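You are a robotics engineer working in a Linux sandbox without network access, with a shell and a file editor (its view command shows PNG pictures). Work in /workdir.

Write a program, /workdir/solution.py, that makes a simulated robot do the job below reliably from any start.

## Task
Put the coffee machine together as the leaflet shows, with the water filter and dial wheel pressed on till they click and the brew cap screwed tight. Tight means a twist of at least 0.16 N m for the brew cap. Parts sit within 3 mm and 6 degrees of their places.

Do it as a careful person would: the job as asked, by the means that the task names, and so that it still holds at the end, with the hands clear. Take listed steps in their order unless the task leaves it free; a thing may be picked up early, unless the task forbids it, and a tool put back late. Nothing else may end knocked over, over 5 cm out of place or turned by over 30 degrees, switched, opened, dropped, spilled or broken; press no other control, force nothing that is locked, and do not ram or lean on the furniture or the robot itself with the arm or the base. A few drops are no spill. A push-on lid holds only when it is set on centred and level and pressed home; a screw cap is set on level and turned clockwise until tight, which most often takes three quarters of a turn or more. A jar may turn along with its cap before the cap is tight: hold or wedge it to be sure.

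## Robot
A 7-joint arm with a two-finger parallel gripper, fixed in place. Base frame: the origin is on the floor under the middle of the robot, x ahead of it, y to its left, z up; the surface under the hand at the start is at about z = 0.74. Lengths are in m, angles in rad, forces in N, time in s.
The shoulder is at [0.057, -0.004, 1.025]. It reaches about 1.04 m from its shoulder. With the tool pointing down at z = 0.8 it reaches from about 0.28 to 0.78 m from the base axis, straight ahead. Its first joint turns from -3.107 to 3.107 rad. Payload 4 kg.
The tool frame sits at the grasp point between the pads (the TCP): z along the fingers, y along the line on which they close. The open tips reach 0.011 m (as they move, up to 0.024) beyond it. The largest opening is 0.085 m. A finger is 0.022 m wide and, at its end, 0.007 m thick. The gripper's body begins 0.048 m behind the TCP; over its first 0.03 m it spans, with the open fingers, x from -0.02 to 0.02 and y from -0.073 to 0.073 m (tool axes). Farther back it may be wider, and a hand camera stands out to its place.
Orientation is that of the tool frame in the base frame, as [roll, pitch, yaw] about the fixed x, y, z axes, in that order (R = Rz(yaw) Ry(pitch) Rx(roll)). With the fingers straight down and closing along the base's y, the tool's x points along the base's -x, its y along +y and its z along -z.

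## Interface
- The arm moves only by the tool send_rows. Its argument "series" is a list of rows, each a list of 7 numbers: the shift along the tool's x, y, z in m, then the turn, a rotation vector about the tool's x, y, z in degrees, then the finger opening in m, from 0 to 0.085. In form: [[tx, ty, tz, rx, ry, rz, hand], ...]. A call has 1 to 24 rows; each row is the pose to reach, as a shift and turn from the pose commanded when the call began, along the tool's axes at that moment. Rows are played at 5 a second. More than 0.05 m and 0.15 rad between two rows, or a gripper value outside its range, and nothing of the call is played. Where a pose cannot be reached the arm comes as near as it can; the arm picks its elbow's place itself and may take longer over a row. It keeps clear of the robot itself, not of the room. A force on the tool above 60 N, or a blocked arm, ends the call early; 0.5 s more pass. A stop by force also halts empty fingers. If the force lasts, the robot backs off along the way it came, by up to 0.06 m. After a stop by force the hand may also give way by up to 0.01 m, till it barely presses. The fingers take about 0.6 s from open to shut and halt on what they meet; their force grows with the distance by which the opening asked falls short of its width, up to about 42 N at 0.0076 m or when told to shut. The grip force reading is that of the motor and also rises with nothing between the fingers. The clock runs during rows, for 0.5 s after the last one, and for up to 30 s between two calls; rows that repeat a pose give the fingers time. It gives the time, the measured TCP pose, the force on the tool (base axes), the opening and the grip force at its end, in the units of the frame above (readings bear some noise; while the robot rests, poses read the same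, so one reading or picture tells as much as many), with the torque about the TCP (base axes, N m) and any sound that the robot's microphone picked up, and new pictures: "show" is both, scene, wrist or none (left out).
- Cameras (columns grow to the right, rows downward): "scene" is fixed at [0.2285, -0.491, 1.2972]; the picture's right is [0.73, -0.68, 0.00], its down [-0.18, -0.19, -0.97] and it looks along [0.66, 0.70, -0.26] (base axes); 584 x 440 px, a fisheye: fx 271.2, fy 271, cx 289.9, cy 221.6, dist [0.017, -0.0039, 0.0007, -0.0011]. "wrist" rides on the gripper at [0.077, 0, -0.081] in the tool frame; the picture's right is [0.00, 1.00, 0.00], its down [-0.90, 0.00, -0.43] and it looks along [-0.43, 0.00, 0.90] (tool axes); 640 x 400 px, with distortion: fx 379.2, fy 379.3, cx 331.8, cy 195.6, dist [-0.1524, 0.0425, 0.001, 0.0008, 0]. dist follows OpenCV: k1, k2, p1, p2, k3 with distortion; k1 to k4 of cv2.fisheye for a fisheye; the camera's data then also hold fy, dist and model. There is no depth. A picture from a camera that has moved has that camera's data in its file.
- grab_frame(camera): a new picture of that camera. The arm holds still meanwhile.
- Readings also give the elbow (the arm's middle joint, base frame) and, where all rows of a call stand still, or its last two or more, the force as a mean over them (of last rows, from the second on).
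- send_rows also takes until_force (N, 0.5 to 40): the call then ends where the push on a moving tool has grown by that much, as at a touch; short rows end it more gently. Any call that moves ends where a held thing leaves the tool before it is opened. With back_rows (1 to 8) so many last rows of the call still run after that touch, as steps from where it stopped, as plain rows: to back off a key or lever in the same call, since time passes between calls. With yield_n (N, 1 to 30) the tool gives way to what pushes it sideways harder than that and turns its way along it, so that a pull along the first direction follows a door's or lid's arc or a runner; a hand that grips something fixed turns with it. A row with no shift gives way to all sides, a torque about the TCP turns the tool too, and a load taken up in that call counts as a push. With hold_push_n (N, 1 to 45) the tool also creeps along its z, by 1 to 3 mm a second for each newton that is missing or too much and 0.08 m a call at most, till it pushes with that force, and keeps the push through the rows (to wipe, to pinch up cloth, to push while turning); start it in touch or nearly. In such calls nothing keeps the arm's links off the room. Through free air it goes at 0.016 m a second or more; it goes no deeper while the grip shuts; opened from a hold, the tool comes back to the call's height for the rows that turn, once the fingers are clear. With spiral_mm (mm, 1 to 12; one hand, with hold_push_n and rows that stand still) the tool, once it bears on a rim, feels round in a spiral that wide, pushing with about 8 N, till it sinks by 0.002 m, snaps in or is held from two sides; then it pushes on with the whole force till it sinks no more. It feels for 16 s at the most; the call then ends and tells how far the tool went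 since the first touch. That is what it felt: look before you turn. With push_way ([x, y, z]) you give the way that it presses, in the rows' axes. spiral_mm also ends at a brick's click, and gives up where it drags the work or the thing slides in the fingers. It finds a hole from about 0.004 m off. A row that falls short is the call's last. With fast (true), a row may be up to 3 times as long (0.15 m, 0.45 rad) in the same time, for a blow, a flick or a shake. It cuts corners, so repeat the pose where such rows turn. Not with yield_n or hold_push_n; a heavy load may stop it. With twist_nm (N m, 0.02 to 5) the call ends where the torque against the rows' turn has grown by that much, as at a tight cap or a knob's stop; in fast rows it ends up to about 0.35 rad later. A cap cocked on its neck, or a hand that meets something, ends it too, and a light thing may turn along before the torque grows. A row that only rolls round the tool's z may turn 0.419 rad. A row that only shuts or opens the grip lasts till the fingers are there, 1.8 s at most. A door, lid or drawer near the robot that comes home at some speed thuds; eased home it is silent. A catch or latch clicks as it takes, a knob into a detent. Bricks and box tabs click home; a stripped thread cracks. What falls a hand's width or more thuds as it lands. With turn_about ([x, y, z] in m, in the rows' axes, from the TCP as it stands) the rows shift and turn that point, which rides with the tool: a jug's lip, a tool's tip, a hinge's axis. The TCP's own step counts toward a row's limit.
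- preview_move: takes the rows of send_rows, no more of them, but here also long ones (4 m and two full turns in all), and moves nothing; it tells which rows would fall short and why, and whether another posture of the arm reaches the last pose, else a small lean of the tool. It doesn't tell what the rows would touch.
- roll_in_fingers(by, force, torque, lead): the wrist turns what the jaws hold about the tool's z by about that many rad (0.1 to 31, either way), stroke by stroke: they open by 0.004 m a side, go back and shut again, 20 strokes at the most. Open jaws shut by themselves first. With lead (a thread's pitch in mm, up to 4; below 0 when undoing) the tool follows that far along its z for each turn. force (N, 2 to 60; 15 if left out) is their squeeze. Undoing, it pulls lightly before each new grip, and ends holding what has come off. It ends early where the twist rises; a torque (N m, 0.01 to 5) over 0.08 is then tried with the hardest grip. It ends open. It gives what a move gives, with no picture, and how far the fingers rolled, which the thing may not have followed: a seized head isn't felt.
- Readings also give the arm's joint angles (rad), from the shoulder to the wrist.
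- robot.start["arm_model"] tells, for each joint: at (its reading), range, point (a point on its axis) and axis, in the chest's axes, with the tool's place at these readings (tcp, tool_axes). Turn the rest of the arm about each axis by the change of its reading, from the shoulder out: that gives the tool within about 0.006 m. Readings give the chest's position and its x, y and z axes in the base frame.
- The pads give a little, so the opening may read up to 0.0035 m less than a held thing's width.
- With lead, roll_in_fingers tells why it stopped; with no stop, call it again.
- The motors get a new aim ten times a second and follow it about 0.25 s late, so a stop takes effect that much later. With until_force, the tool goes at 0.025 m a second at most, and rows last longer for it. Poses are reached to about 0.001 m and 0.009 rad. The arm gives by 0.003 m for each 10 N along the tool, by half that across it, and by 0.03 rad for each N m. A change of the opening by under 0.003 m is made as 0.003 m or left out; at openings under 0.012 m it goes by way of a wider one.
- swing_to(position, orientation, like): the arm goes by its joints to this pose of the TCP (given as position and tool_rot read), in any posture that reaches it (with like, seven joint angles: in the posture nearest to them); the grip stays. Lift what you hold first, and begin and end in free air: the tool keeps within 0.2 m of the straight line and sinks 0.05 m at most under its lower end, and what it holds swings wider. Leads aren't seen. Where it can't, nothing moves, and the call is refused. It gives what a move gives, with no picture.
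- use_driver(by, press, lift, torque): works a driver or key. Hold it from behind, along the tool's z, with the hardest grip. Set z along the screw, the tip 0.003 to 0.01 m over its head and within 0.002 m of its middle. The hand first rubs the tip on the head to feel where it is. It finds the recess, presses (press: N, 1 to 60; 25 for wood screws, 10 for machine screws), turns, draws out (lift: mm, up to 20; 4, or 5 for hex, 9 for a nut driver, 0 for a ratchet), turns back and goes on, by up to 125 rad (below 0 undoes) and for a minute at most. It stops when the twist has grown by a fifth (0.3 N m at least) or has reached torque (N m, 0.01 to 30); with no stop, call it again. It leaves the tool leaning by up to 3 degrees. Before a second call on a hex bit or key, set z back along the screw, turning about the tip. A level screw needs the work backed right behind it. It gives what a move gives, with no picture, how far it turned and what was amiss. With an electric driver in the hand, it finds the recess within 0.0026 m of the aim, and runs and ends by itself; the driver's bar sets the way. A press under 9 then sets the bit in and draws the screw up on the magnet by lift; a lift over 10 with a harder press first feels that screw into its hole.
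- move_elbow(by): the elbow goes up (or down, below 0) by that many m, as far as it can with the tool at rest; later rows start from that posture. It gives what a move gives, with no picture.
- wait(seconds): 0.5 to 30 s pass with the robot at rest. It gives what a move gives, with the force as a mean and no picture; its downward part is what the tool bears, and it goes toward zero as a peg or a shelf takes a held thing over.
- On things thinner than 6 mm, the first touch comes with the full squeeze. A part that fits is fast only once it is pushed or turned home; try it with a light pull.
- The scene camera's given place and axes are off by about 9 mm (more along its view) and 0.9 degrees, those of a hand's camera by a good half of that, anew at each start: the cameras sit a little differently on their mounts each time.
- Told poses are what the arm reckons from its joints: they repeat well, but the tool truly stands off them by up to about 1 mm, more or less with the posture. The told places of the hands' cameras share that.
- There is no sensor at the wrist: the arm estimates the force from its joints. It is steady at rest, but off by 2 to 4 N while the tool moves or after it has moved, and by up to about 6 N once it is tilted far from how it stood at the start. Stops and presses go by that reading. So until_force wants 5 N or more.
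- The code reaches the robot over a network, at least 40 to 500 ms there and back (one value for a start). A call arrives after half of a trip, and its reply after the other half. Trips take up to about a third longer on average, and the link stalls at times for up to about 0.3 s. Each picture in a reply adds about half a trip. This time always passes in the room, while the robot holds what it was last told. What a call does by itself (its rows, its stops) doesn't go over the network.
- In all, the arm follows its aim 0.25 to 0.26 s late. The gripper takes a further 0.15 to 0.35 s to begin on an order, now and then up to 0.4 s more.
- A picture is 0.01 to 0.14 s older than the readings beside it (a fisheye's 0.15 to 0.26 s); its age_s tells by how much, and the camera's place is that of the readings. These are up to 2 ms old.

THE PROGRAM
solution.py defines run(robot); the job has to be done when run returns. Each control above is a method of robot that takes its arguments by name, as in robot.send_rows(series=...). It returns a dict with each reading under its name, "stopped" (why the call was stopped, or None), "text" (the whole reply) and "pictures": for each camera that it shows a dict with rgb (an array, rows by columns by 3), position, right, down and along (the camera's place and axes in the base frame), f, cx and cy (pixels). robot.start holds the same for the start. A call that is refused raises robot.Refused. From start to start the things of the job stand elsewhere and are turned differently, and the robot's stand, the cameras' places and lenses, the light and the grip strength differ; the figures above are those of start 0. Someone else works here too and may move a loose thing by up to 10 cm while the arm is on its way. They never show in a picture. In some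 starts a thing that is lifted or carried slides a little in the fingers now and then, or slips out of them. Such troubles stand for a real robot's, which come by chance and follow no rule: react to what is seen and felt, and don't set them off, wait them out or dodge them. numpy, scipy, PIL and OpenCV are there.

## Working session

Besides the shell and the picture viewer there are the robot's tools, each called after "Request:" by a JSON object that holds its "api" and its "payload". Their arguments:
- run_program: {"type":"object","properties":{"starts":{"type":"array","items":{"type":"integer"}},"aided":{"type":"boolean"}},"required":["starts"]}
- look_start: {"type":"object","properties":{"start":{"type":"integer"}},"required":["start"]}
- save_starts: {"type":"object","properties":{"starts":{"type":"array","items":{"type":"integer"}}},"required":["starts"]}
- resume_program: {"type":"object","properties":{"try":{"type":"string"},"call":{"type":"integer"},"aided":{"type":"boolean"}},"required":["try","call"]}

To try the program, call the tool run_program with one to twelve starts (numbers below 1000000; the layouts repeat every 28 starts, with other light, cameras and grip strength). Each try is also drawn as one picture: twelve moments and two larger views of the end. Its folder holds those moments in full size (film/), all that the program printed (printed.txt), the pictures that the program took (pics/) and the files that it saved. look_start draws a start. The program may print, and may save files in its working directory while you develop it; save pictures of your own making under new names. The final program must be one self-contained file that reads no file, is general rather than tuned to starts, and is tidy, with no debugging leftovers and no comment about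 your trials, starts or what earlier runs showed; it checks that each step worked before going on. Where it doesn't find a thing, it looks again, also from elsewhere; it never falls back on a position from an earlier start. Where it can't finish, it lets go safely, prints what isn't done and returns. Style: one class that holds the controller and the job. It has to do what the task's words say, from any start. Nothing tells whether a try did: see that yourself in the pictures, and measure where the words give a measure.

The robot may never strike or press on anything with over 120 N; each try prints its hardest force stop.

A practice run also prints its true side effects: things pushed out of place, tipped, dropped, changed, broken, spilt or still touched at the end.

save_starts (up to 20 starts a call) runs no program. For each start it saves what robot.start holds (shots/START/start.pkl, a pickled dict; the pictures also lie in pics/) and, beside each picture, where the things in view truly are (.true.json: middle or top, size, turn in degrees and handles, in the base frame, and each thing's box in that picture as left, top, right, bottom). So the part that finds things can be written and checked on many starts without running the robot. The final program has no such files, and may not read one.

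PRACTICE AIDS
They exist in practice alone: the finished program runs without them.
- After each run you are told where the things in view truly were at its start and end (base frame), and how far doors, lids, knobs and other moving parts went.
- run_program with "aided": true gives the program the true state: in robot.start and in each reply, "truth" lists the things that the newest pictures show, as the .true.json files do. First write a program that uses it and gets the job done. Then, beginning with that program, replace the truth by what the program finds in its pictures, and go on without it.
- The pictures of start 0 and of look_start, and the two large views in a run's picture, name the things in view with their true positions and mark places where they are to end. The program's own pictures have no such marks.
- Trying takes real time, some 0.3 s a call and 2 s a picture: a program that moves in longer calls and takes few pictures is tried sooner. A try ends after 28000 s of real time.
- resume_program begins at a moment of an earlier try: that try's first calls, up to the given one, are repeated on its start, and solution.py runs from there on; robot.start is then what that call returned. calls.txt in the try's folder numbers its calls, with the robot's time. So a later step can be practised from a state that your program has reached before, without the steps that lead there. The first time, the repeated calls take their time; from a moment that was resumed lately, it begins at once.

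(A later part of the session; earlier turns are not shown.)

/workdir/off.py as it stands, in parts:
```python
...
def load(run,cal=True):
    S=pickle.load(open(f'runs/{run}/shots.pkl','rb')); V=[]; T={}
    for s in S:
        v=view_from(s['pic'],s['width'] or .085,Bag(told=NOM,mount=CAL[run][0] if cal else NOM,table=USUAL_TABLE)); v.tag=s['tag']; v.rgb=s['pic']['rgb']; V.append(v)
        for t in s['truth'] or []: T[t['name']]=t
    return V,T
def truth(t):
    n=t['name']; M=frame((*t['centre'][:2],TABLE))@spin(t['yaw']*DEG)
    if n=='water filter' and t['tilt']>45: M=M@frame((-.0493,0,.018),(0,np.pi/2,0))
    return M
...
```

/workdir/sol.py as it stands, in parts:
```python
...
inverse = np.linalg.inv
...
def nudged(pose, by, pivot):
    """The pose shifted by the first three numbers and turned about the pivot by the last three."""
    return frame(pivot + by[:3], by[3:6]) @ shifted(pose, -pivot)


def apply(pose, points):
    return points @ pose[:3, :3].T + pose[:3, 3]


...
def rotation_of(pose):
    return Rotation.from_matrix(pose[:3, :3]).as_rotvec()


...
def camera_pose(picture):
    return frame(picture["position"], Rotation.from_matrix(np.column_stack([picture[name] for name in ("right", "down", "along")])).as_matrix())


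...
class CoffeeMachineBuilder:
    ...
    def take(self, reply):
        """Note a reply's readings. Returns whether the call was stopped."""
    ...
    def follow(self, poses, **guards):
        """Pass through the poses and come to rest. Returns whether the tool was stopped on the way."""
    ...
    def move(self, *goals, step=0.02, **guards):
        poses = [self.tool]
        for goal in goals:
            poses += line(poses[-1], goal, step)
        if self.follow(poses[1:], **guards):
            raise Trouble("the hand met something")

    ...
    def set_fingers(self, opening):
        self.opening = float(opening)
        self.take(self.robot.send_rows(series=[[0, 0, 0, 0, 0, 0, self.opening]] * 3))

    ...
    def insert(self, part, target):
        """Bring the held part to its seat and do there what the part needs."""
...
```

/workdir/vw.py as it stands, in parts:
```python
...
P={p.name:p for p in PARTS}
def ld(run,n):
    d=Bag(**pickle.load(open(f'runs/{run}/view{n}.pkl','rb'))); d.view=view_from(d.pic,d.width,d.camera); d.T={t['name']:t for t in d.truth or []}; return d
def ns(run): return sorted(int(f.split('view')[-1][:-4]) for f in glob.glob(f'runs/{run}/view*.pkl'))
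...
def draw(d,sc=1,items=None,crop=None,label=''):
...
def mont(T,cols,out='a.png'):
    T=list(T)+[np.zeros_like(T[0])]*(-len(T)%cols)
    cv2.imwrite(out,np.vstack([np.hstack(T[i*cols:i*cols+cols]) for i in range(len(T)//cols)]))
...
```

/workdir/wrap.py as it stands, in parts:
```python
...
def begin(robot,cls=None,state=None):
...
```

View /workdir/runs/010_start3/film.png

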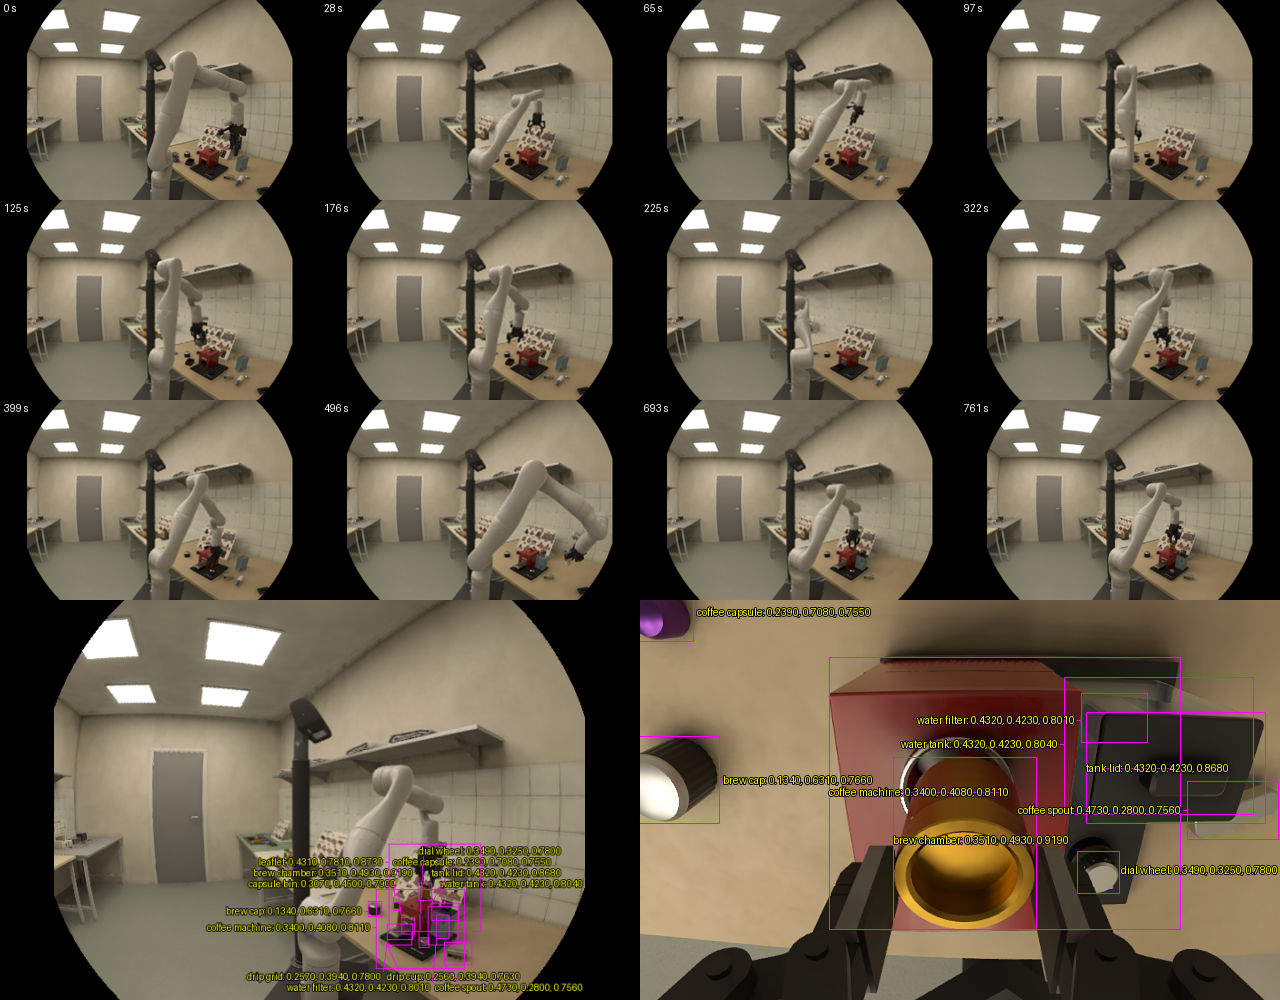

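Request:
{"api": "run_program", "payload": {"starts": [0,1,2,5,6,7], "aided": true}}

```text
start 0: the program ran to its end; ended at 1431 s after 683 calls; force stops 0; side effects: coffee spout is still touched; picture: runs/011_start0/film.png
truly, at the start (base frame, m): coffee machine middle [0.426, -0.056, 0.811], turned -71.0 degrees; capsule bin middle [0.395, 0.453, 0.762], turned 109.0 degrees; drip cup middle [0.442, 0.184, 0.756], turned -113.0 degrees; drip grid middle [0.448, 0.316, 0.747], turned 79.0 degrees; water tank middle [0.503, -0.27, 0.797], turned 11.0 degrees; tank lid middle [0.47, -0.477, 0.752], turned 119.0 degrees; brew chamber middle [0.612, 0.344, 0.764], turned -76.0 degrees; coffee capsule middle [0.315, 0.149, 0.755], turned 47.0 degrees; coffee spout middle [0.587, -0.385, 0.756], turned 112.0 degrees; water filter middle [0.315, -0.28, 0.758], turned -76.0 degrees; brew cap middle [0.653, 0.116, 0.766], turned 59.0 degrees; dial wheel middle [0.495, -0.387, 0.749], turned 15.0 degrees; leaflet middle [0.81, 0.222, 0.873], turned -91.0 degrees
truly, at the end (base frame, m): coffee machine middle [0.426, -0.056, 0.811], turned -71.0 degrees; capsule bin middle [0.418, -0.003, 0.79], turned -71.0 degrees; drip cup middle [0.346, -0.028, 0.763], turned -71.0 degrees; drip grid middle [0.346, -0.028, 0.78], turned 109.0 degrees; water tank middle [0.514, -0.088, 0.804], turned 109.0 degrees; tank lid middle [0.515, -0.088, 0.868], turned 109.0 degrees; water filter middle [0.514, -0.088, 0.801], turned -154.0 degrees; brew cap middle [0.476, 0.016, 0.907], turned 134.0 degrees; dial wheel middle [0.394, -0.134, 0.78], turned -56.0 degrees
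capsule bin: it sits askew in the fingers
drip cup: it sits askew in the fingers
drip cup: it sits askew in the fingers
drip cup: it sits askew in the fingers
drip cup: it sits askew in the fingers
drip cup: it sits askew in the fingers
drip cup: it sits askew in the fingers

start 1: the program ran to its end; ended at 926 s after 452 calls; force stops 0; side effects: none; picture: runs/011_start1/film.png
truly, at the start (base frame, m): coffee machine middle [0.497, -0.137, 0.811], turned -90.0 degrees; capsule bin middle [0.369, 0.041, 0.762], turned 167.0 degrees; drip cup middle [0.644, 0.321, 0.756], turned -122.0 degrees; drip grid middle [0.632, 0.043, 0.747], turned 81.0 degrees; water tank middle [0.521, -0.513, 0.797], turned 17.0 degrees; tank lid middle [0.751, -0.289, 0.752], turned -9.0 degrees; brew chamber middle [0.479, 0.336, 0.764], turned -34.0 degrees; coffee spout middle [0.515, -0.382, 0.756], turned -78.0 degrees; water filter middle [0.646, -0.386, 0.758], turned -62.0 degrees; brew cap middle [0.398, 0.184, 0.766], turned -107.0 degrees; dial wheel middle [0.34, -0.311, 0.749], turned -142.0 degrees
truly, at the end (base frame, m): coffee machine middle [0.497, -0.137, 0.811], turned -90.0 degrees; capsule bin middle [0.506, -0.085, 0.79], turned -90.0 degrees; drip cup middle [0.429, -0.085, 0.763], turned -90.0 degrees; drip grid middle [0.427, -0.085, 0.783], turned -91.0 degrees; water tank middle [0.569, -0.195, 0.804], turned 90.0 degrees; tank lid middle [0.569, -0.195, 0.868], turned 90.0 degrees; coffee spout middle [0.463, -0.085, 0.874], turned -90.0 degrees; water filter middle [0.569, -0.195, 0.801], turned -9.0 degrees; brew cap middle [0.567, -0.085, 0.906], turned 176.0 degrees; dial wheel middle [0.441, -0.2, 0.78],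 turned -136.0 degrees; leaflet middle [0.815, 0.043, 0.873], turned -88.0 degrees

start 2: the program ran to its end; ended at 1130 s after 566 calls; force stops 0; side effects: none; picture: runs/011_start2/film.png
truly, at the start (base frame, m): coffee machine middle [0.463, -0.083, 0.811], turned -90.0 degrees; capsule bin middle [0.346, 0.097, 0.762], turned 118.0 degrees; drip cup middle [0.611, 0.341, 0.756], turned -16.0 degrees; drip grid middle [0.388, 0.228, 0.747], turned -20.0 degrees; water tank middle [0.599, -0.312, 0.797], turned -5.0 degrees; tank lid middle [0.58, -0.417, 0.752], turned 150.0 degrees; brew chamber middle [0.692, -0.053, 0.764], turned 136.0 degrees; coffee capsule middle [0.31, 0.273, 0.755], turned 119.0 degrees; coffee spout middle [0.306, -0.105, 0.756], turned 14.0 degrees; water filter middle [0.632, -0.18, 0.758], turned -96.0 degrees; brew cap middle [0.554, 0.16, 0.766], turned 59.0 degrees; dial wheel middle [0.337, -0.334, 0.749], turned -116.0 degrees
truly, at the end (base frame, m): coffee machine middle [0.464, -0.083, 0.811], turned -90.0 degrees; capsule bin middle [0.473, -0.031, 0.79], turned -90.0 degrees; drip cup middle [0.397, -0.031, 0.763], turned -90.0 degrees; drip grid middle [0.397, -0.031, 0.78], turned -90.0 degrees; water tank middle [0.536, -0.142, 0.804], turned -90.0 degrees; tank lid middle [0.536, -0.142, 0.868], turned 89.0 degrees; coffee spout middle [0.43, -0.031, 0.874], turned -90.0 degrees; water filter middle [0.536, -0.142, 0.801], turned 172.0 degrees; brew cap middle [0.534, -0.031, 0.901], turned -156.0 degrees; dial wheel middle [0.407, -0.146, 0.78], turned -116.0 degrees
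tank lid: it is no longer where it was
brew chamber: it slipped out of the fingers
coffee spout: it would not go in

start 5: the program ran to its end; ended at 1436 s after 674 calls; force stops 0; side effects: none; picture: runs/011_start5/film.png
truly, at the start (base frame, m): coffee machine middle [0.447, -0.087, 0.811], turned -90.0 degrees; capsule bin middle [0.313, 0.179, 0.762], turned 59.0 degrees; drip cup middle [0.443, 0.098, 0.756], turned 27.0 degrees; drip grid middle [0.387, 0.352, 0.747], turned 93.0 degrees; water tank middle [0.343, -0.296, 0.797], turned 41.0 degrees; tank lid middle [0.416, -0.477, 0.752], turned -117.0 degrees; brew chamber middle [0.441, 0.223, 0.764], turned -179.0 degrees; coffee capsule middle [0.571, 0.259, 0.755], turned -133.0 degrees; coffee spout middle [0.587, -0.357, 0.756], turned -68.0 degrees; water filter middle [0.557, -0.261, 0.758], turned 44.0 degrees; brew cap middle [0.586, 0.159, 0.766], turned -22.0 degrees; dial wheel middle [0.307, -0.383, 0.749], turned -29.0 degrees
truly, at the end (base frame, m): coffee machine middle [0.447, -0.087, 0.811], turned -90.0 degrees; capsule bin middle [0.456, -0.036, 0.79], turned -90.0 degrees; drip cup middle [0.38, -0.035, 0.763], turned 90.0 degrees; drip grid middle [0.381, -0.036, 0.78], turned 90.0 degrees; water tank middle [0.518, -0.147, 0.804], turned -90.0 degrees; tank lid middle [0.518, -0.146, 0.868], turned 90.0 degrees; coffee spout middle [0.49, -0.371, 0.756], turned 125.0 degrees; water filter middle [0.518, -0.147, 0.801], turned 2.0 degrees; brew cap middle [0.517, -0.035, 0.906], turned 175.0 degrees; dial wheel middle [0.391, -0.15, 0.78], turned 15.0 degrees
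capsule bin: it slipped out of the fingers
coffee spout: it would not go in
coffee spout: it would not go in
coffee spout: it would not go in
coffee spout: it slipped out of the fingers
coffee spout: it is no longer where it was
coffee spout: it is no longer where it was
coffee spout: it is no longer where it was
coffee spout: the fingers missed it

start 6: the program ran to its end; ended at 1612 s after 835 calls; force stops 0; side effects: none; picture: runs/011_start6/film.png
truly, at the start (base frame, m): coffee machine middle [0.693, -0.17, 0.811], turned -22.0 degrees; capsule bin middle [0.358, 0.227, 0.762], turned 136.0 degrees; drip cup middle [0.603, 0.138, 0.756], turned -121.0 degrees; drip grid middle [0.354, 0.349, 0.747], turned -115.0 degrees; water tank middle [0.396, -0.378, 0.797], turned 118.0 degrees; tank lid middle [0.438, -0.496, 0.752], turned -43.0 degrees; brew chamber middle [0.475, 0.009, 0.764], turned -3.0 degrees; coffee capsule middle [0.356, 0.055, 0.755], turned 159.0 degrees; coffee spout middle [0.442, -0.058, 0.756], turned 116.0 degrees; water filter middle [0.558, -0.437, 0.758], turned -102.0 degrees; brew cap middle [0.482, 0.131, 0.766], turned -72.0 degrees; dial wheel middle [0.463, -0.154, 0.749], turned 75.0 degrees
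truly, at the end (base frame, m): coffee machine middle [0.688, -0.172, 0.811], turned -20.0 degrees; capsule bin middle [0.642, -0.146, 0.79], turned -20.0 degrees; drip cup middle [0.616, -0.218, 0.763], turned -20.0 degrees; drip grid middle [0.616, -0.217, 0.78], turned 161.0 degrees; water tank middle [0.769, -0.124, 0.804], turned 160.0 degrees; tank lid middle [0.769, -0.124, 0.868], turned -20.0 degrees; coffee spout middle [0.442, -0.058, 0.756], turned 116.0 degrees; water filter middle [0.769, -0.124, 0.801], turned 144.0 degrees; brew cap middle [0.663, -0.088, 0.902], turned -170.0 degrees; dial wheel middle [0.728, -0.246, 0.78], turned -31.0 degrees; leaflet middle [0.791, 0.23, 0.873], turned -84.0 degrees
water tank: it is no longer where it was
brew cap: it slipped out of the fingers
brew cap: it was not found
brew cap: it was not found
brew cap: it was not found
brew cap: it was not found
brew cap: it was not found
brew cap: it was not found
brew cap: it was not found

start 7: the program ran to its end; ended at 1720 s after 812 calls; force stops 0; side effects: none; picture: runs/011_start7/film.png
truly, at the start (base frame, m): coffee machine middle [0.4, 0.4, 0.811], turned -35.0 degrees; capsule bin middle [0.071, 0.603, 0.762], turned 89.0 degrees; drip cup middle [0.212, 0.493, 0.756], turned -143.0 degrees; drip grid middle [0.311, 0.625, 0.747], turned -58.0 degrees; water tank middle [0.697, 0.129, 0.797], turned -10.0 degrees; tank lid middle [0.523, 0.053, 0.752], turned -124.0 degrees; brew chamber middle [0.015, 0.745, 0.764], turned -124.0 degrees; coffee capsule middle [0.136, 0.436, 0.755], turned 168.0 degrees; coffee spout middle [0.458, 0.192, 0.756], turned -53.0 degrees; water filter middle [0.619, 0.298, 0.758], turned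 -171.0 degrees; brew cap middle [0.168, 0.798, 0.766], turned 126.0 degrees; dial wheel middle [0.28, 0.247, 0.749], turned 76.0 degrees
truly, at the end (base frame, m): coffee machine middle [0.408, 0.402, 0.811], turned -32.0 degrees; drip cup middle [0.329, 0.372, 0.763], turned -32.0 degrees; drip grid middle [0.33, 0.372, 0.78], turned 148.0 degrees; water tank middle [0.497, 0.433, 0.804], turned -32.0 degrees; tank lid middle [0.497, 0.433, 0.868], turned -32.0 degrees; coffee spout middle [0.458, 0.192, 0.756], turned -53.0 degrees; brew cap middle [0.401, 0.489, 0.904], turned -166.0 degrees; dial wheel middle [0.432, 0.322, 0.78], turned 134.0 degrees
brew cap: it slipped out of the fingers
brew cap: it was not found
brew cap: it was not found
brew cap: it was not found
brew cap: it was not found
brew cap: it was not found
brew cap: it was not found
brew cap: it was not found
```

```bash
cd /workdir; cat > sm.sh <<'EOF'
#!/bin/bash
# summary of a run's logs: only the unusual lines
for d in runs/$1_start*; do echo "--- $d $(tail -1 $d/log.txt | cut -c1-11) seated $(grep -c 'check.*True' $d/log.txt)"; grep -E "${2:-TROUBLE|missing \['|left the|thud|crack|False|spiral}" $d/log.txt | cut -c1-${3:-130} | head -${4:-14}; done
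EOF
chmod +x sm.sh; ./sm.sh 011
```

```text
./sm.sh: line 3: unexpected EOF while looking for matching `''
```

```bash
cd /workdir && cat > sm.py <<'EOF'
import sys,glob,re
run=sys.argv[1]; pat=sys.argv[2] if len(sys.argv)>2 and sys.argv[2] else r"TROUBLE|missing \['|left the|thud|crack|False|spiral"
w=int(sys.argv[3]) if len(sys.argv)>3 else 130; n=int(sys.argv[4]) if len(sys.argv)>4 else 14
for d in sorted(glob.glob(f'runs/{run}*')):
    L=open(d+'/log.txt').read().splitlines()
    print('---',d[5:],L[-1][:11],'seated',sum(bool(re.search('check.*True',l)) for l in L))
    for l in [l for l in L if re.search(pat,l)][:n]: print(re.sub(' +',' ',l)[:w])
EOF
python3 sm.py 011 'cap starts|stroke|rest M|open M|check brew cap|left the|thud|crack|check coffee caps' 150 22
```

```text
--- 011_start0  683  1430  seated 11
 594 1246 check coffee capsule [-0.2 -0.1 3.0][-0.4 0.3 -0.1] e0.54 c0.68 n76 True TRUE c[-53 71 160] exp[-52 70 156] ft[145 175] yaw-132 tilt0
 634 1330 cap starts at [-51.5 69.0 145.2]
 635 1338 stroke turned 89 total 89 dz 0.0 M [-0.31 0.11 0.04] F [-0.1 1.1 1.7] q7 -3.07 True
 636 1340 rest M [-0.29 0.03 -0.02]
 637 1341 open M [-0.27 0.02 -0.03]
 641 1346 check brew cap [-0.2 -0.2 6.3][-0.3 -0.1 0.0] e0.62 c0.13 n270 True TRUE c[-52 71 167] exp[-52 70 161] ft[141 193] yaw-155 tilt0
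 680 1427 > send_rows stopped=None {'heard': 'thud'} F [-1.0, 1.5, 0.3]
--- 011_start1  452   925  seated 11
 379 783 check coffee capsule [-0.7 -0.4 3.8][-0.3 0.2 0.0] e0.60 c0.65 n73 True TRUE c[-53 70 160] exp[-52 70 156] ft[145 175] yaw-170 tilt0
 406 836 cap starts at [-52.6 70.2 141.5]
 408 842 stroke turned 92 total 92 dz -0.8 M [0.67 0.27 0.10] F [7.2 -2.1 2.3] q7 1.07 False
 410 845 open M [0.33 -0.09 -0.01]
 413 856 stroke turned 28 total 120 dz -1.6 M [0.29 -0.01 0.13] F [1.2 -0.9 -0.2] q7 2.04 True
 414 858 rest M [0.29 0.00 0.15]
 415 859 open M [0.29 0.00 0.15]
 419 864 check brew cap [0.4 -0.1 4.9][-0.1 -0.2 0.2] e0.70 c0.13 n266 True TRUE c[-52 70 166] exp[-52 70 161] ft[140 192] yaw-94 tilt0
--- 011_start2  566  1130  seated 11
 336 637 > send_rows stopped=stopped in row 6: the held thing left the tool; the commande {'heard': 'thud'} F [-2.0, 0.2, 2.5]
 408 789 check coffee capsule [0.3 0.0 3.4][0.0 -0.1 0.1] e0.58 c0.63 n77 True TRUE c[-51 72 160] exp[-52 70 156] ft[145 175] yaw121 tilt0
 436 840 cap starts at [-53.1 69.7 141.7]
 438 848 stroke turned 92 total 92 dz -1.3 M [-0.05 -0.45 0.21] F [-3.0 -4.2 1.3] q7 -0.57 False
 440 851 open M [-0.10 -0.38 0.17]
 444 865 stroke turned 93 total 185 dz -1.4 M [0.01 -0.54 0.25] F [-5.8 -4.0 4.6] q7 -0.58 False
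 446 868 open M [-0.05 -0.48 0.21]
 450 881 stroke turned 92 total 277 dz -1.3 M [0.07 -0.39 0.22] F [-4.4 -2.3 4.0] q7 -0.58 False
 452 884 open M [0.02 -0.45 0.20]
 456 900 stroke turned 93 total 370 dz -0.5 M [0.08 -0.08 0.18] F [0.4 -5.5 3.7] q7 -0.60 False
 458 903 open M [0.09 -0.11 0.14]
 462 916 stroke turned 93 total 462 dz 0.1 M [-0.23 -0.09 0.12] F [0.6 -5.5 5.2] q7 -0.61 False
 464 920 open M [-0.13 -0.03 0.08]
 467 932 stroke turned 68 total 530 dz 0.8 M [0.08 -0.21 0.01] F [-1.3 -1.3 3.3] q7 -0.25 True
 468 934 rest M [0.04 -0.20 0.00]
 469 935 open M [0.07 -0.20 0.19]
 473 940 check brew cap [0.4 -0.0 0.1][-0.0 -0.3 -0.1] e0.76 c0.09 n265 True TRUE c[-52 70 161] exp[-52 70 161] ft[135 187] yaw-66 tilt0
--- 011_start5  674  1436  seated 10
 53 119 > swing_to stopped=the held thing left the tool; the commanded pose is now the {'heard': 'thud'} F [0.2, 0.4, 0.8]
 380 811 check coffee capsule [0.2 -0.9 5.0][0.6 -0.0 0.2] e0.56 c0.55 n84 True TRUE c[-52 69 160] exp[-52 70 156] ft[145 175] yaw-132 tilt0
 411 870 cap starts at [-52.5 70.3 141.5]
 413 876 stroke turned 92 total 92 dz -0.9 M [0.27 -0.04 0.12] F [-1.4 -1.0 4.6] q7 -0.80 False
 415 879 open M [0.28 0.06 0.15]
 418 889 stroke turned 15 total 107 dz -1.8 M [0.12 -0.21 0.04] F [0.1 0.8 1.0] q7 0.37 True
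 419 891 rest M [0.11 -0.22 0.03]
 420 892 open M [0.13 -0.22 0.06]
 424 897 check brew cap [0.0 -0.4 4.6][-0.0 0.4 -0.0] e0.74 c0.10 n262 True TRUE c[-52 70 166] exp[-52 70 161] ft[140 192] yaw-95 tilt0
 603 1279 > swing_to stopped=the held thing left the tool; the commanded pose is now the {'heard': 'thud'} F [1.0, -0.1, 1.2]
--- 011_start6  835  1611  seated 9
 400 800 check coffee capsule [-0.6 -0.3 3.4][-0.7 -0.3 0.0] e0.57 c0.70 n76 True TRUE c[-53 71 160] exp[-52 70 156] ft[145 175] yaw-35 tilt0
 429 860 cap starts at [-52.9 71.2 141.1]
 431 866 stroke turned 93 total 93 dz -1.1 M [0.13 -0.33 0.27] F [4.8 -3.2 3.0] q7 0.39 False
 433 869 open M [0.10 -0.11 0.22]
 437 883 stroke turned 93 total 185 dz -3.2 M [-0.06 -0.21 -0.03] F [7.3 1.1 4.0] q7 0.37 False
 439 886 open M [-0.04 -0.17 -0.08]
 443 900 stroke turned 92 total 277 dz -5.9 M [-0.54 -0.13 0.19] F [10.7 -0.3 4.3] q7 0.35 False
 445 904 open M [-0.43 -0.11 0.13]
 449 918 stroke turned 92 total 370 dz -9.7 M [-0.39 -0.05 -0.04] F [12.4 0.9 4.9] q7 0.33 False
 451 921 open M [-0.41 -0.18 -0.06]
 455 936 stroke turned 92 total 462 dz -13.4 M [-0.11 -0.37 0.21] F [11.2 3.7 5.6] q7 0.32 False
 457 939 open M [-0.25 -0.37 0.19]
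--- 011_start7  812  1719  seated 9
 357 776 check coffee capsule [0.8 -0.3 3.4][-0.2 0.5 -0.0] e0.61 c0.59 n75 True TRUE c[-52 70 160] exp[-52 70 156] ft[145 175] yaw168 tilt0
 386 834 cap starts at [-52.2 69.3 141.1]
 388 840 stroke turned 92 total 92 dz -0.8 M [0.02 0.16 -0.10] F [-4.1 -0.2 4.9] q7 -1.00 False
 390 844 open M [0.07 0.23 -0.13]
 394 858 stroke turned 92 total 184 dz -2.3 M [0.36 0.24 0.12] F [-6.3 -0.4 3.9] q7 -1.03 False
 396 862 open M [0.19 0.07 0.03]
 400 876 stroke turned 92 total 277 dz -3.5 M [0.35 0.14 -0.04] F [-8.4 0.3 4.9] q7 -1.05 False
 402 879 open M [0.37 0.03 0.00]
 406 894 stroke turned 93 total 369 dz -4.2 M [0.37 0.02 0.10] F [-9.9 -1.3 3.9] q7 -1.07 False
 408 897 open M [0.41 -0.03 0.13]
 412 912 stroke turned 92 total 461 dz -4.2 M [-0.02 -0.09 -0.03] F [-15.0 0.1 4.1] q7 -1.09 False
 414 915 open M [0.24 -0.10 0.01]
 418 930 stroke turned 92 total 554 dz -3.4 M [0.14 0.34 0.06] F [-14.6 -0.4 3.6] q7 -1.09 False
 420 933 open M [0.30 0.17 0.08]
 424 947 stroke turned 92 total 646 dz -2.5 M [0.19 0.31 -0.01] F [-17.0 -1.6 4.8] q7 -1.13 False
 426 951 open M [0.22 0.11 0.09]
 429 960 > send_rows stopped=stopped in row 4: the held thing left the tool; the commande {} F [-1.7, -12.5, 2.9]
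```

```bash
cd /workdir && c() { sed -E 's/ +/ /g' | cut -c1-${1:-140}; }; echo S0; grep -vE 'located|picked|letgo' runs/011_start0/log.txt | sed -n '4,32p' | c 120; echo; tail -n 14 runs/011_start0/log.txt | c; echo S1; grep -A12 'STATE drip grid' runs/011_start1/log.txt | c; echo S2;  grep -A26 'STATE coffee spout' runs/011_start2/log.txt | c
```

```text
S0
 43 90 plan w56 lean-0 at[-0 -25 22] g0.1 s0.0 t1.3 1s
 59 122 load moved [1.1 0.1 1.3] [0.1 4.5 -0.6] px5.5 e0.17 c0.96 n175 err[-0.7 -0.1 0.5] yaw0.9 tilt4
 59 122 machine seen [-0.8 0.5 0.3][-0.0 -0.0 -0.0]
 59 122 !! TROUBLE it sits askew in the fingers in bring < insert < fit_part
 63 130 load moved [0.0 0.0 0.0] [-0.0 -0.0 0.0] px1.1 e0.19 c0.90 n175 err[-0.2 -0.6 0.3] yaw1.0 tilt0
 65 134 > send_rows stopped=stopped in row 6: the force on the tool changed by as much a {} F [-1.5, 1.9, -0.2]
 65 134 advance short 2.1 off [0.8 0.0 2.1] F [-1.5 1.9 -0.2]
 76 152 plan w56 lean-0 at[-0 -25 22] g0.1 s0.0 t1.3 1s
 91 180 load moved [0.0 0.0 0.0] [0.0 0.0 0.0] px0.6 e0.50 c0.97 n175 err[0.8 0.5 0.1] yaw-0.4 tilt0
 91 180 machine seen [-0.7 0.4 0.7][-0.0 -0.0 -0.0]
 95 189 advance short -0.7 off [0.8 -0.2 -0.3] F [-0.2 -2.0 -0.5]
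 102 203 advance short 1.0 off [-1.0 -0.3 -0.5] F [-2.9 -0.1 0.5]
 105 207 machine seen [-0.6 0.1 0.6][-0.0 -0.0 -0.1]
 105 207 check capsule bin [0.6 0.5 1.3][-0.6 0.5 0.5] e0.43 c0.16 n45 True TRUE c[-53 10 50] exp[-52 9 50] ft[28 73] ya
 105 207 == STATE drip cup
 114 227 plan w58 lean-0 at[0 20 18] g0.6 s0.0 t1.6 6s
 131 274 load moved [1.7 0.1 0.6] [0.3 1.5 -0.0] px4.5 e0.24 c0.75 n173 err[-1.8 -0.4 -0.8] yaw0.3 tilt0
 131 274 machine seen [-0.5 0.1 0.7][-0.0 -0.0 0.0]
 131 274 !! TROUBLE it sits askew in the fingers in bring < insert < fit_part
 135 290 load moved [-1.8 -0.1 -0.5] [-0.3 -2.9 -0.1] px4.1 e0.30 c0.95 n169 err[-0.4 -0.3 0.2] yaw0.4 tilt2
 137 291 load moved [0.0 0.0 0.0] [-0.0 -0.0 -0.0] px0.4 e0.30 c0.96 n169 err[-0.0 -0.5 -0.4] yaw-0.1 tilt2
 139 295 > send_rows stopped=stopped in row 6: the force on the tool changed by as much a {} F [0.9, 1.0, 1.6]
 139 295 advance short 1.7 off [0.5 0.1 1.7] F [0.9 1.0 1.6]
 150 314 plan w58 lean-0 at[0 20 18] g0.6 s0.0 t1.6 4s
 164 351 load moved [1.7 0.2 0.0] [0.2 1.0 0.1] px3.7 e0.15 c0.79 n174 err[-2.2 -0.8 0.1] yaw0.3 tilt0
 164 351 machine seen [-0.3 0.3 0.9][-0.0 -0.0 -0.0]
 164 351 !! TROUBLE it sits askew in the fingers in bring < insert < fit_part
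 168 368 load moved [-1.3 -0.1 1.9] [-0.0 1.6 -0.3] px2.6 e0.22 c0.94 n175 err[0.2 0.6 0.8] yaw0.5 tilt3
 170 371 > send_rows stopped=stopped in row 5: the force on the tool changed by as much a {} F [-1.3, 0.1, 1.8]

 669 1397 advance short 14.9 off [0.1 -0.6 14.9] F [-4.2 0.8 0.6]
 670 1406 > send_rows stopped=stopped in row 8: it sank and bears again, or is held from t {'the tool went since the first touch': [-0.0032,
 671 1407 press 9 {'spiral_mm': 4} moved [-3.2 -3.0 -3.8] F [0.3 -0.9 -0.8] clicks 2
 674 1411 load moved [0.1 -0.0 -0.9] [-0.2 1.8 -0.1] px3.4 e0.34 c0.72 n100 err[1.2 0.8 0.5] yaw-179.6 tilt2
 674 1411 machine seen [-0.1 1.5 0.2][-0.0 0.0 0.0]
 677 1416 > send_rows stopped=stopped in row 6: the force on the tool changed by as much a {} F [-0.4, -0.4, -0.8]
 677 1416 advance short 16.2 off [-0.1 0.4 16.2] F [-0.4 -0.4 -0.8]
 678 1424 > send_rows stopped=stopped in row 8: it sank and bears again, or is held from t {'the tool went since the first touch': [-0.0013,
 679 1425 press 9 {'spiral_mm': 4} moved [-1.0 -1.0 -28.8] F [-1.1 1.4 -0.4] clicks 2
 679 1425 letgo at [0.3 6.1 -10.5][8.7 -0.1 -0.3] F [-1.1 1.4 -0.4]
 680 1427 > send_rows stopped=None {'heard': 'thud'} F [-1.0, 1.5, 0.3]
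 683 1430 machine seen [-0.2 1.2 0.3][0.0 0.0 0.1]
 683 1430 check coffee spout [-1.9 -1.4 0.8][0.8 -0.4 1.7] e0.10 c0.62 n251 True TRUE c[-75 -413 -584] exp[-52 -33 134] ft[-600 -568] yaw-23
 683 1430 == STATE end
S1
 99 221 == STATE drip grid
 108 243 located drip grid [631 43 740] err[-1.2 0.2 0.0] yaw-0.3 tilt0
 108 243 plan w58 lean-0 at[0 0 6] g0.6 s0.6 t1.8 3s
 120 265 picked width 58.0 force 28.6
 124 276 load moved [0.0 0.0 0.0] [0.0 -0.0 -0.0] px0.5 e0.35 c0.29 n763 err[1.4 -0.3 -0.6] yaw0.6 tilt0
 124 276 machine seen [0.8 -0.2 0.6][-0.0 -0.0 -0.0]
 129 285 advance short 1.8 off [-0.0 0.4 1.8] F [0.0 -0.6 5.7]
 129 285 letgo at [0.3 -0.3 3.9][0.2 0.4 179.8] F [0.0 -0.6 5.7]
 133 290 machine seen [0.6 -0.2 0.4][0.0 0.0 0.1]
 133 290 check drip grid [0.2 -2.7 3.8][-3.9 0.6 -0.2] e0.93 c0.34 n824 True TRUE c[-52 -70 43] exp[-52 -67 40] ft[33 54] yaw-1 tilt5
 133 290 == STATE dial wheel
 143 306 located dial wheel [339 -311 740] err[-0.6 0.2 0.5] tilt0
 143 306 plan w32 lean-0 at[0 0 8] g0.6 s0.3 t0.3 5s
S2
 473 940 == STATE coffee spout
 478 946 REFUSED swing_to it found no way there; nothing moved {'position': [0.259, -0.123, 1.007], 'like': [-0.96, -0.222, 0.0, 2.233, -0.3
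 481 951 located coffee spout [307 -105 740] err[0.8 -0.1 0.0] yaw-0.4 tilt0
 481 951 plan w24 lean-10 at[0 10 23] g0.6 s0.4 t0.6 2s
 491 969 picked width 24.1 force 41.6
 495 980 load moved [-0.4 -0.2 -0.1] [0.1 1.0 -0.1] px2.7 e0.40 c0.55 n66 err[-2.6 0.6 4.8] yaw-0.3 tilt8
 495 980 machine seen [-0.0 -0.0 0.6][0.0 0.1 0.0]
 499 986 > send_rows stopped=stopped in row 6: the force on the tool changed by as much a {} F [-2.8, -1.3, 2.1]
 499 986 advance short 17.0 off [-0.4 0.1 17.0] F [-2.8 -1.3 2.1]
 500 992 > send_rows stopped=stopped in row 8: it sank and bears again, or is held from t {'the tool went since the first touch': [-0.0034, 
 501 992 press 9 {'spiral_mm': 4} moved [-3.5 -0.8 -10.8] F [-0.2 -1.7 -2.2] clicks 2
 504 996 load moved [0.0 0.0 0.0] [0.0 -0.0 0.0] px2.3 e0.43 c0.56 n66 err[-1.8 0.2 4.6] yaw0.4 tilt7
 504 996 machine seen [-0.1 0.1 0.5][0.0 0.1 -0.0]
 509 1002 > send_rows stopped=stopped in row 5: the force on the tool changed by as much a {} F [-0.8, -1.8, 3.4]
 509 1002 advance short 17.1 off [-0.5 0.1 17.1] F [-0.8 -1.8 3.4]
 510 1013 > send_rows stopped=stopped in row 8: it sank and bears again, or is held from t {'the tool went since the first touch': [-0.0049,
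 511 1014 press 9 {'spiral_mm': 4} moved [-4.2 -0.2 -8.3] F [0.3 -0.9 -3.3] clicks 2
 514 1017 load moved [1.5 0.0 2.6] [-0.0 5.3 0.0] px2.6 e0.49 c0.56 n78 err[0.1 -0.2 2.4] yaw0.6 tilt7
 514 1017 machine seen [-0.1 0.1 0.5][0.0 0.0 0.0]
 516 1018 load moved [0.0 0.0 0.0] [0.0 0.0 0.0] px0.8 e0.49 c0.57 n78 err[-0.3 0.2 2.6] yaw-0.4 tilt2
 516 1018 machine seen [-0.0 0.1 0.5][0.0 0.0 -0.0]
 520 1026 advance short 2.5 off [-1.0 -0.1 2.5] F [-4.3 -0.7 9.7]
 521 1042 > send_rows stopped=None {'the tool went since the first touch': [-0.0005, 0.0, 0.0]} F [-3.2, -1.6, 13.1]
 522 1043 press 9 {'spiral_mm': 4} moved [-0.4 0.1 0.0] F [-2.4 -1.7 9.0] clicks 2
 523 1046 !! TROUBLE it would not go in in insert < fit_part < fit_part
 527 1057 load moved [0.0 0.0 0.0] [0.0 0.0 0.0] px0.9 e0.40 c0.95 n78 err[-0.4 -0.3 1.6] yaw0.3 tilt2
 529 1060 > send_rows stopped=stopped in row 7: the force on the tool changed by as much a {} F [-3.1, 0.0, 3.2]
```

```bash
cd /workdir && python3 - <<'EOF'
from vw import *
T=[]
for r,lo,hi in (('011_start2',488,497),('011_start0',120,132),('011_start0',50,60)):
    for n in [n for n in ns(r) if lo<n<hi]:
        d=ld(r,n)
        if d.held: T.append(draw(d,2,[(P[d.held[0]].shape,inverse(d.camera.mount)@d.held[1],(0,0,255))],crop=(170,150,320,250),label=f'{r[4:]} {n}'))
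mont(T,2)
EOF
```

```text
(no output)
```

View /workdir/a.png

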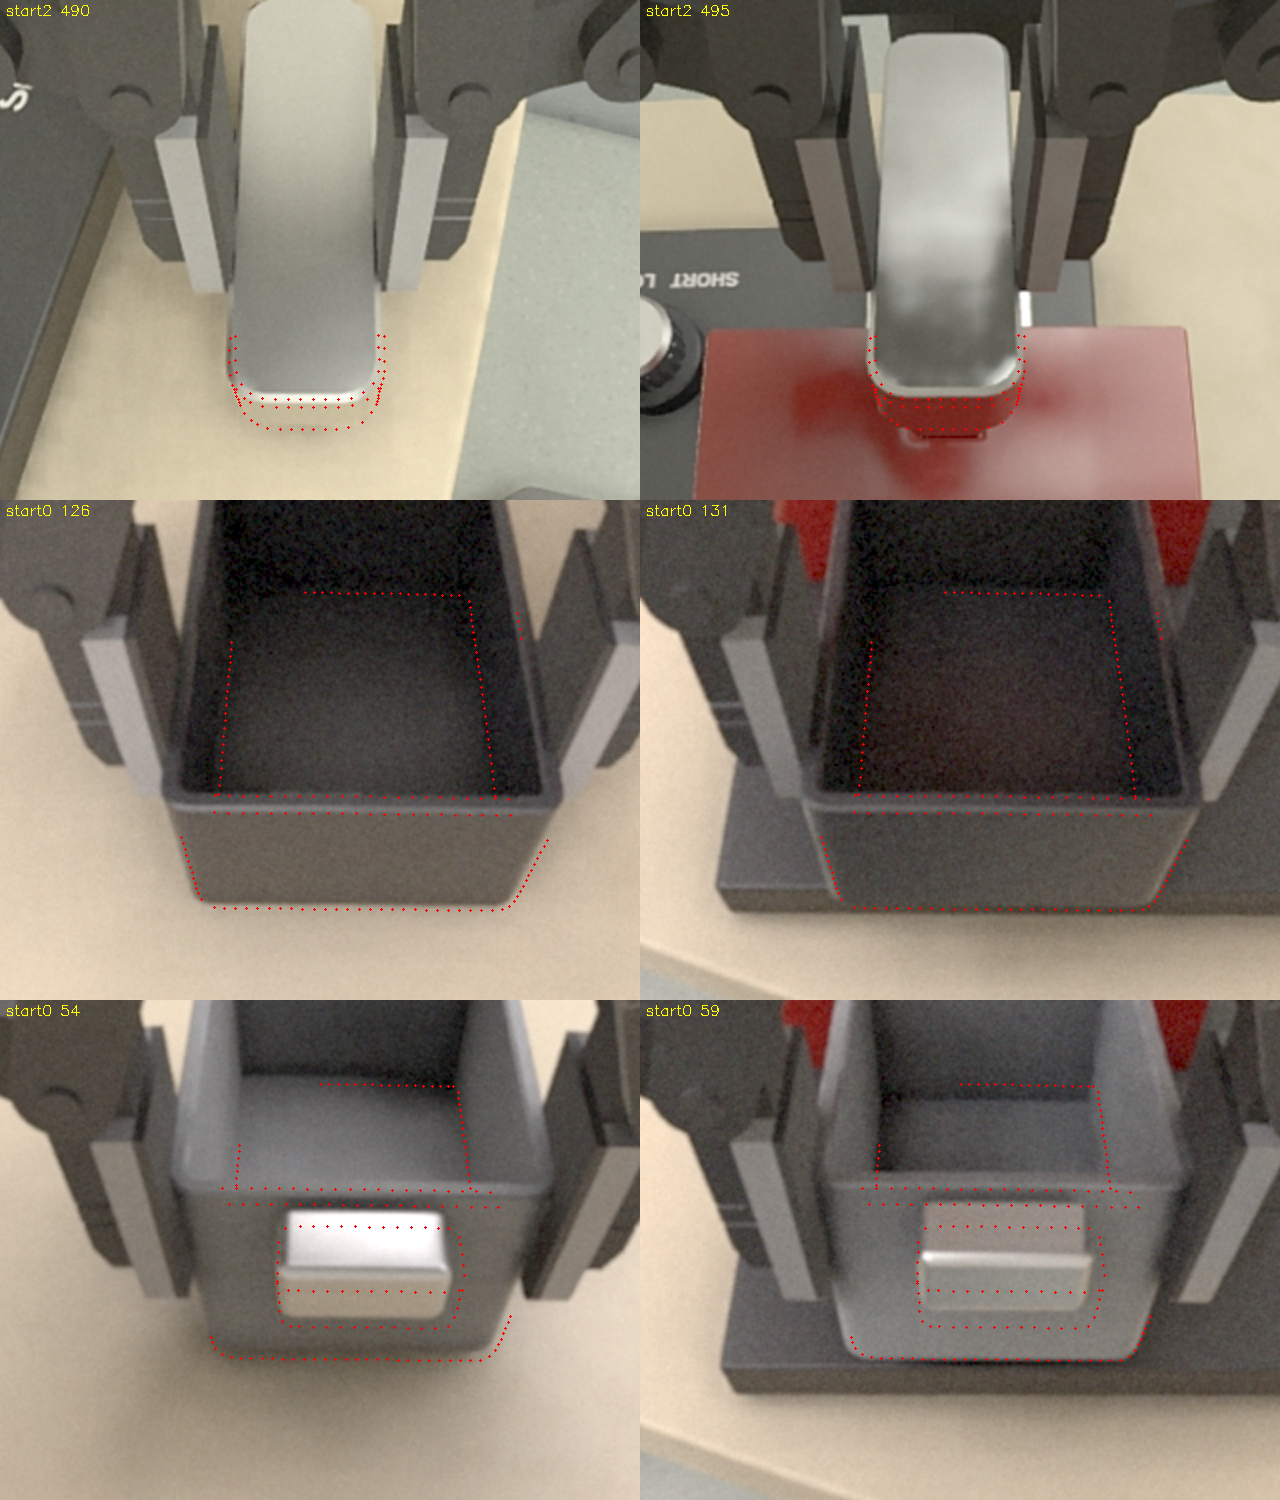

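```bash
cd /workdir && cat > hd.py <<'EOF'
from vw import *
def pairs(runs):
    out=[]
    for r in runs:
        first=None
        for n in ns(r):
            d=Bag(**pickle.load(open(f'runs/{r}/view{n}.pkl','rb')))
            if d.held and d.who=='pick': first=n; k=0
            elif d.held and d.who=='bring' and first: out.append((r,first,n,k,d.held[0])); k+=1
    return out
def rns(*pat): return sorted(p.split('/')[1] for q in pat for p in glob.glob('runs/'+q))
def tool_of(d): return camera_pose(d.pic)@inverse(d.camera.told)
if __name__=='__main__':
  last=None
  for r,a,b,k,name in pairs(rns('011*')):
    if k: continue
    A,B=[Bag(**pickle.load(open(f'runs/{r}/view{n}.pkl','rb'))) for n in (a,b)]
    ta,tb=[{t['name']:t for t in d.truth}.get(name) for d in (A,B)]
    if not(ta and tb): continue
    ca,cb=[apply(inverse(tool_of(d)),np.array(t['centre'])) for d,t in((A,ta),(B,tb))]
    off=apply(A.held[1],P[name].middle)
    if r!=last: print('\n'+r,end=': '); last=r
    print('%s(%.0f) %s t%d'%(name.split()[1],off[0]*1e3,((cb-ca)*1e3)[[0,2]].round().astype(int),tb['tilt']),end='; ')
EOF
python3 hd.py
```

```text
011_start0: bin(-25) [2 3] t4; bin(-25) [0 0] t0; cup(-20) [0 0] t0; cup(-20) [1 0] t0; cup(-20) [1 3] t4; cup(-20) [1 0] t0; cup(-20) [1 0] t0; cup(-20) [2 0] t0; cup(-20) [1 0] t1; grid(0) [1 0] t0; wheel(-0) [-1  0] t0; tank(-0) [0 1] t0; filter(9) [1 1] t0; filter(0) [-1  1] t0; lid(0) [0 1] t0; chamber(0) [0 0] t0; capsule(-0) [-2  0] t0; cap(0) [1 3] t1; spout(9) [1 0] t0; 
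011_start1: bin(24) [1 1] t0; cup(-20) [-1  0] t0; grid(0) [-2  0] t0; wheel(0) [0 0] t1; tank(-3) [-1  0] t1; filter(-13) [0 0] t90; filter(29) [-2  0] t0; filter(-0) [1 0] t0; lid(-0) [-2 -1] t0; chamber(-0) [1 0] t0; capsule(0) [1 0] t1; cap(-0) [-2  0] t0; spout(10) [0 0] t0; 
011_start2: bin(-24) [2 1] t0; cup(-20) [0 0] t0; grid(0) [0 0] t0; wheel(-0) [0 0] t1; tank(0) [ 1 -1] t0; filter(10) [1 0] t0; filter(-1) [-1  0] t0; lid(-0) [0 0] t0; chamber(0) [0 0] t0; capsule(0) [-1  0] t1; cap(0) [0 0] t1; spout(-11) [0 5] t8; spout(10) [-2  0] t0; 
011_start5: bin(-25) [-1  0] t0; cup(-20) [0 0] t0; grid(1) [ 0 -1] t0; wheel(0) [0 0] t0; tank(0) [ 1 -1] t0; filter(35) [-2  0] t0; filter(0) [0 1] t0; lid(-0) [0 1] t0; chamber(1) [1 0] t0; capsule(0) [2 0] t0; cap(-0) [1 0] t0; spout(10) [-1  0] t0; spout(10) [1 0] t0; spout(10) [ 0 -1] t0; 
011_start6: bin(-23) [ 0 -1] t0; cup(-19) [-2  0] t0; grid(0) [ 0 -1] t0; wheel(1) [-1  7] t3; tank(-6) [-2  1] t0; filter(12) [2 0] t1; filter(-6) [0 1] t1; lid(-1) [-1  0] t0; chamber(0) [0 0] t0; capsule(0) [ 1 -1] t1; cap(0) [-1  0] t1; 
011_start7: bin(24) [-1  0] t0; cup(-20) [-1  0] t1; grid(-0) [0 0] t0; wheel(-0) [0 0] t0; tank(0) [0 0] t1; filter(9) [1 0] t0; filter(1) [-1  1] t1; lid(-0) [-1  1] t1; chamber(-3) [-1  0] t0; capsule(0) [-1  0] t1; cap(-1) [-1  0] t0; 
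```

```bash
cd /workdir && ls runs/011_start2/state* | tr '\n' ' '; sed -n '428,438p' runs/011_start2/calls.txt | tr '\n' ';'; cat > solution.py <<'EOF'
import sys
sys.path.insert(0,'/workdir')
def run(robot):
    import wrap, pickle, numpy as np
    from wrap import log, f, P, UP, DEG, nudged, rotation_of, inverse, shifted
    B=wrap.begin(robot,state='/workdir/runs/011_start2/state408.pkl'); B.take(robot.start); B.opening=0.0
    R=B.robot
    def tr(tag):
        R.grab_frame(camera='wrist'); t=R.truth['brew cap']; m=R.truth['coffee machine']
        log(tag,'cap',t['centre'],t['yaw'],t['foot_top_z'],'machine',m['centre'],m['yaw'],'tool',f(B.tool[:3,3]),'M',f(B.moment,1,2),'F',f(B.force,1),'w',B.width,'q7',B.joints[6])
    tr('start')
    for k in range(2):
        r=R.roll_in_fingers(by=14,force=20,torque=0.3,lead=4); B.take(r); log(r['text'].split('chest axes')[-1][60:]); tr('rolled')
    pivot=B.tool[:3,3]
    for tw in (0.3,0.6,1.0,2.0,None):
        B.set_fingers(0); a=B.tool; m0=B.moment
        poses=[nudged(a,np.array([0,0,0,0,0,-0.04*k]),pivot) for k in range(1,12)]
        st=B.follow(poses,**({'twist_nm':tw} if tw else {}))
        log('twist',tw,st,'turned %.1f'%(rotation_of(B.tool@inverse(a))[2]/DEG),'M',f(m0,1,2),f(B.moment,1,2)); 
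        B.set_fingers(0.07); tr('open'); B.move(a)
EOF
```

```text
runs/011_start2/state109.pkl runs/011_start2/state140.pkl runs/011_start2/state178.pkl runs/011_start2/state205.pkl runs/011_start2/state267.pkl runs/011_start2/state314.pkl runs/011_start2/state35.pkl runs/011_start2/state377.pkl runs/011_start2/state408.pkl runs/011_start2/state473.pkl runs/011_start2/state566.pkl runs/011_start2/state75.pkl 428 831.2 s swing_to;429 832.4 s send_rows;430 832.5 s grab_frame;431 834.9 s send_rows;432 836.2 s send_rows;433 837.4 s send_rows;434 838.6 s send_rows;435 840.5 s send_rows;436 847.1 s send_rows;437 847.9 s send_rows;438 848.9 s send_rows;
```

Request:
{"api": "resume_program", "payload": {"try": "011_start2", "call": 436, "aided": true}}

```text
start 2: the program ran to its end; ended at 936 s after 30 calls; force stops 0; side effects: none; picture: runs/012_start2/film.png
truly, at the start (base frame, m): coffee machine middle [0.463, -0.083, 0.811], turned -90.0 degrees; capsule bin middle [0.346, 0.097, 0.762], turned 118.0 degrees; drip cup middle [0.611, 0.341, 0.756], turned -16.0 degrees; drip grid middle [0.388, 0.228, 0.747], turned -20.0 degrees; water tank middle [0.599, -0.312, 0.797], turned -5.0 degrees; tank lid middle [0.58, -0.417, 0.752], turned 150.0 degrees; brew chamber middle [0.692, -0.053, 0.764], turned 136.0 degrees; coffee capsule middle [0.31, 0.273, 0.755], turned 119.0 degrees; coffee spout middle [0.306, -0.105, 0.756], turned 14.0 degrees; water filter middle [0.632, -0.18, 0.758], turned -96.0 degrees; brew cap middle [0.554, 0.16, 0.766], turned 59.0 degrees; dial wheel middle [0.337, -0.334, 0.749], turned -116.0 degrees
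truly, at the end (base frame, m): coffee machine middle [0.462, -0.081, 0.811], turned -92.0 degrees; capsule bin middle [0.472, -0.029, 0.79], turned -92.0 degrees; drip cup middle [0.397, -0.027, 0.763], turned -92.0 degrees; drip grid middle [0.396, -0.027, 0.78], turned -92.0 degrees; water tank middle [0.533, -0.142, 0.804], turned -92.0 degrees; tank lid middle [0.533, -0.141, 0.868], turned 87.0 degrees; brew chamber middle [0.784, -0.05, 0.762], turned 92.0 degrees; coffee spout middle [0.306, -0.105, 0.756], turned 14.0 degrees; water filter middle [0.533, -0.141, 0.802], turned 167.0 degrees; brew cap middle [0.533, -0.031, 0.901], turned -167.0 degrees; dial wheel middle [0.404, -0.142, 0.78], turned -117.0 degrees; leaflet middle [0.822, 0.262, 0.873], turned -80.0 degrees
```

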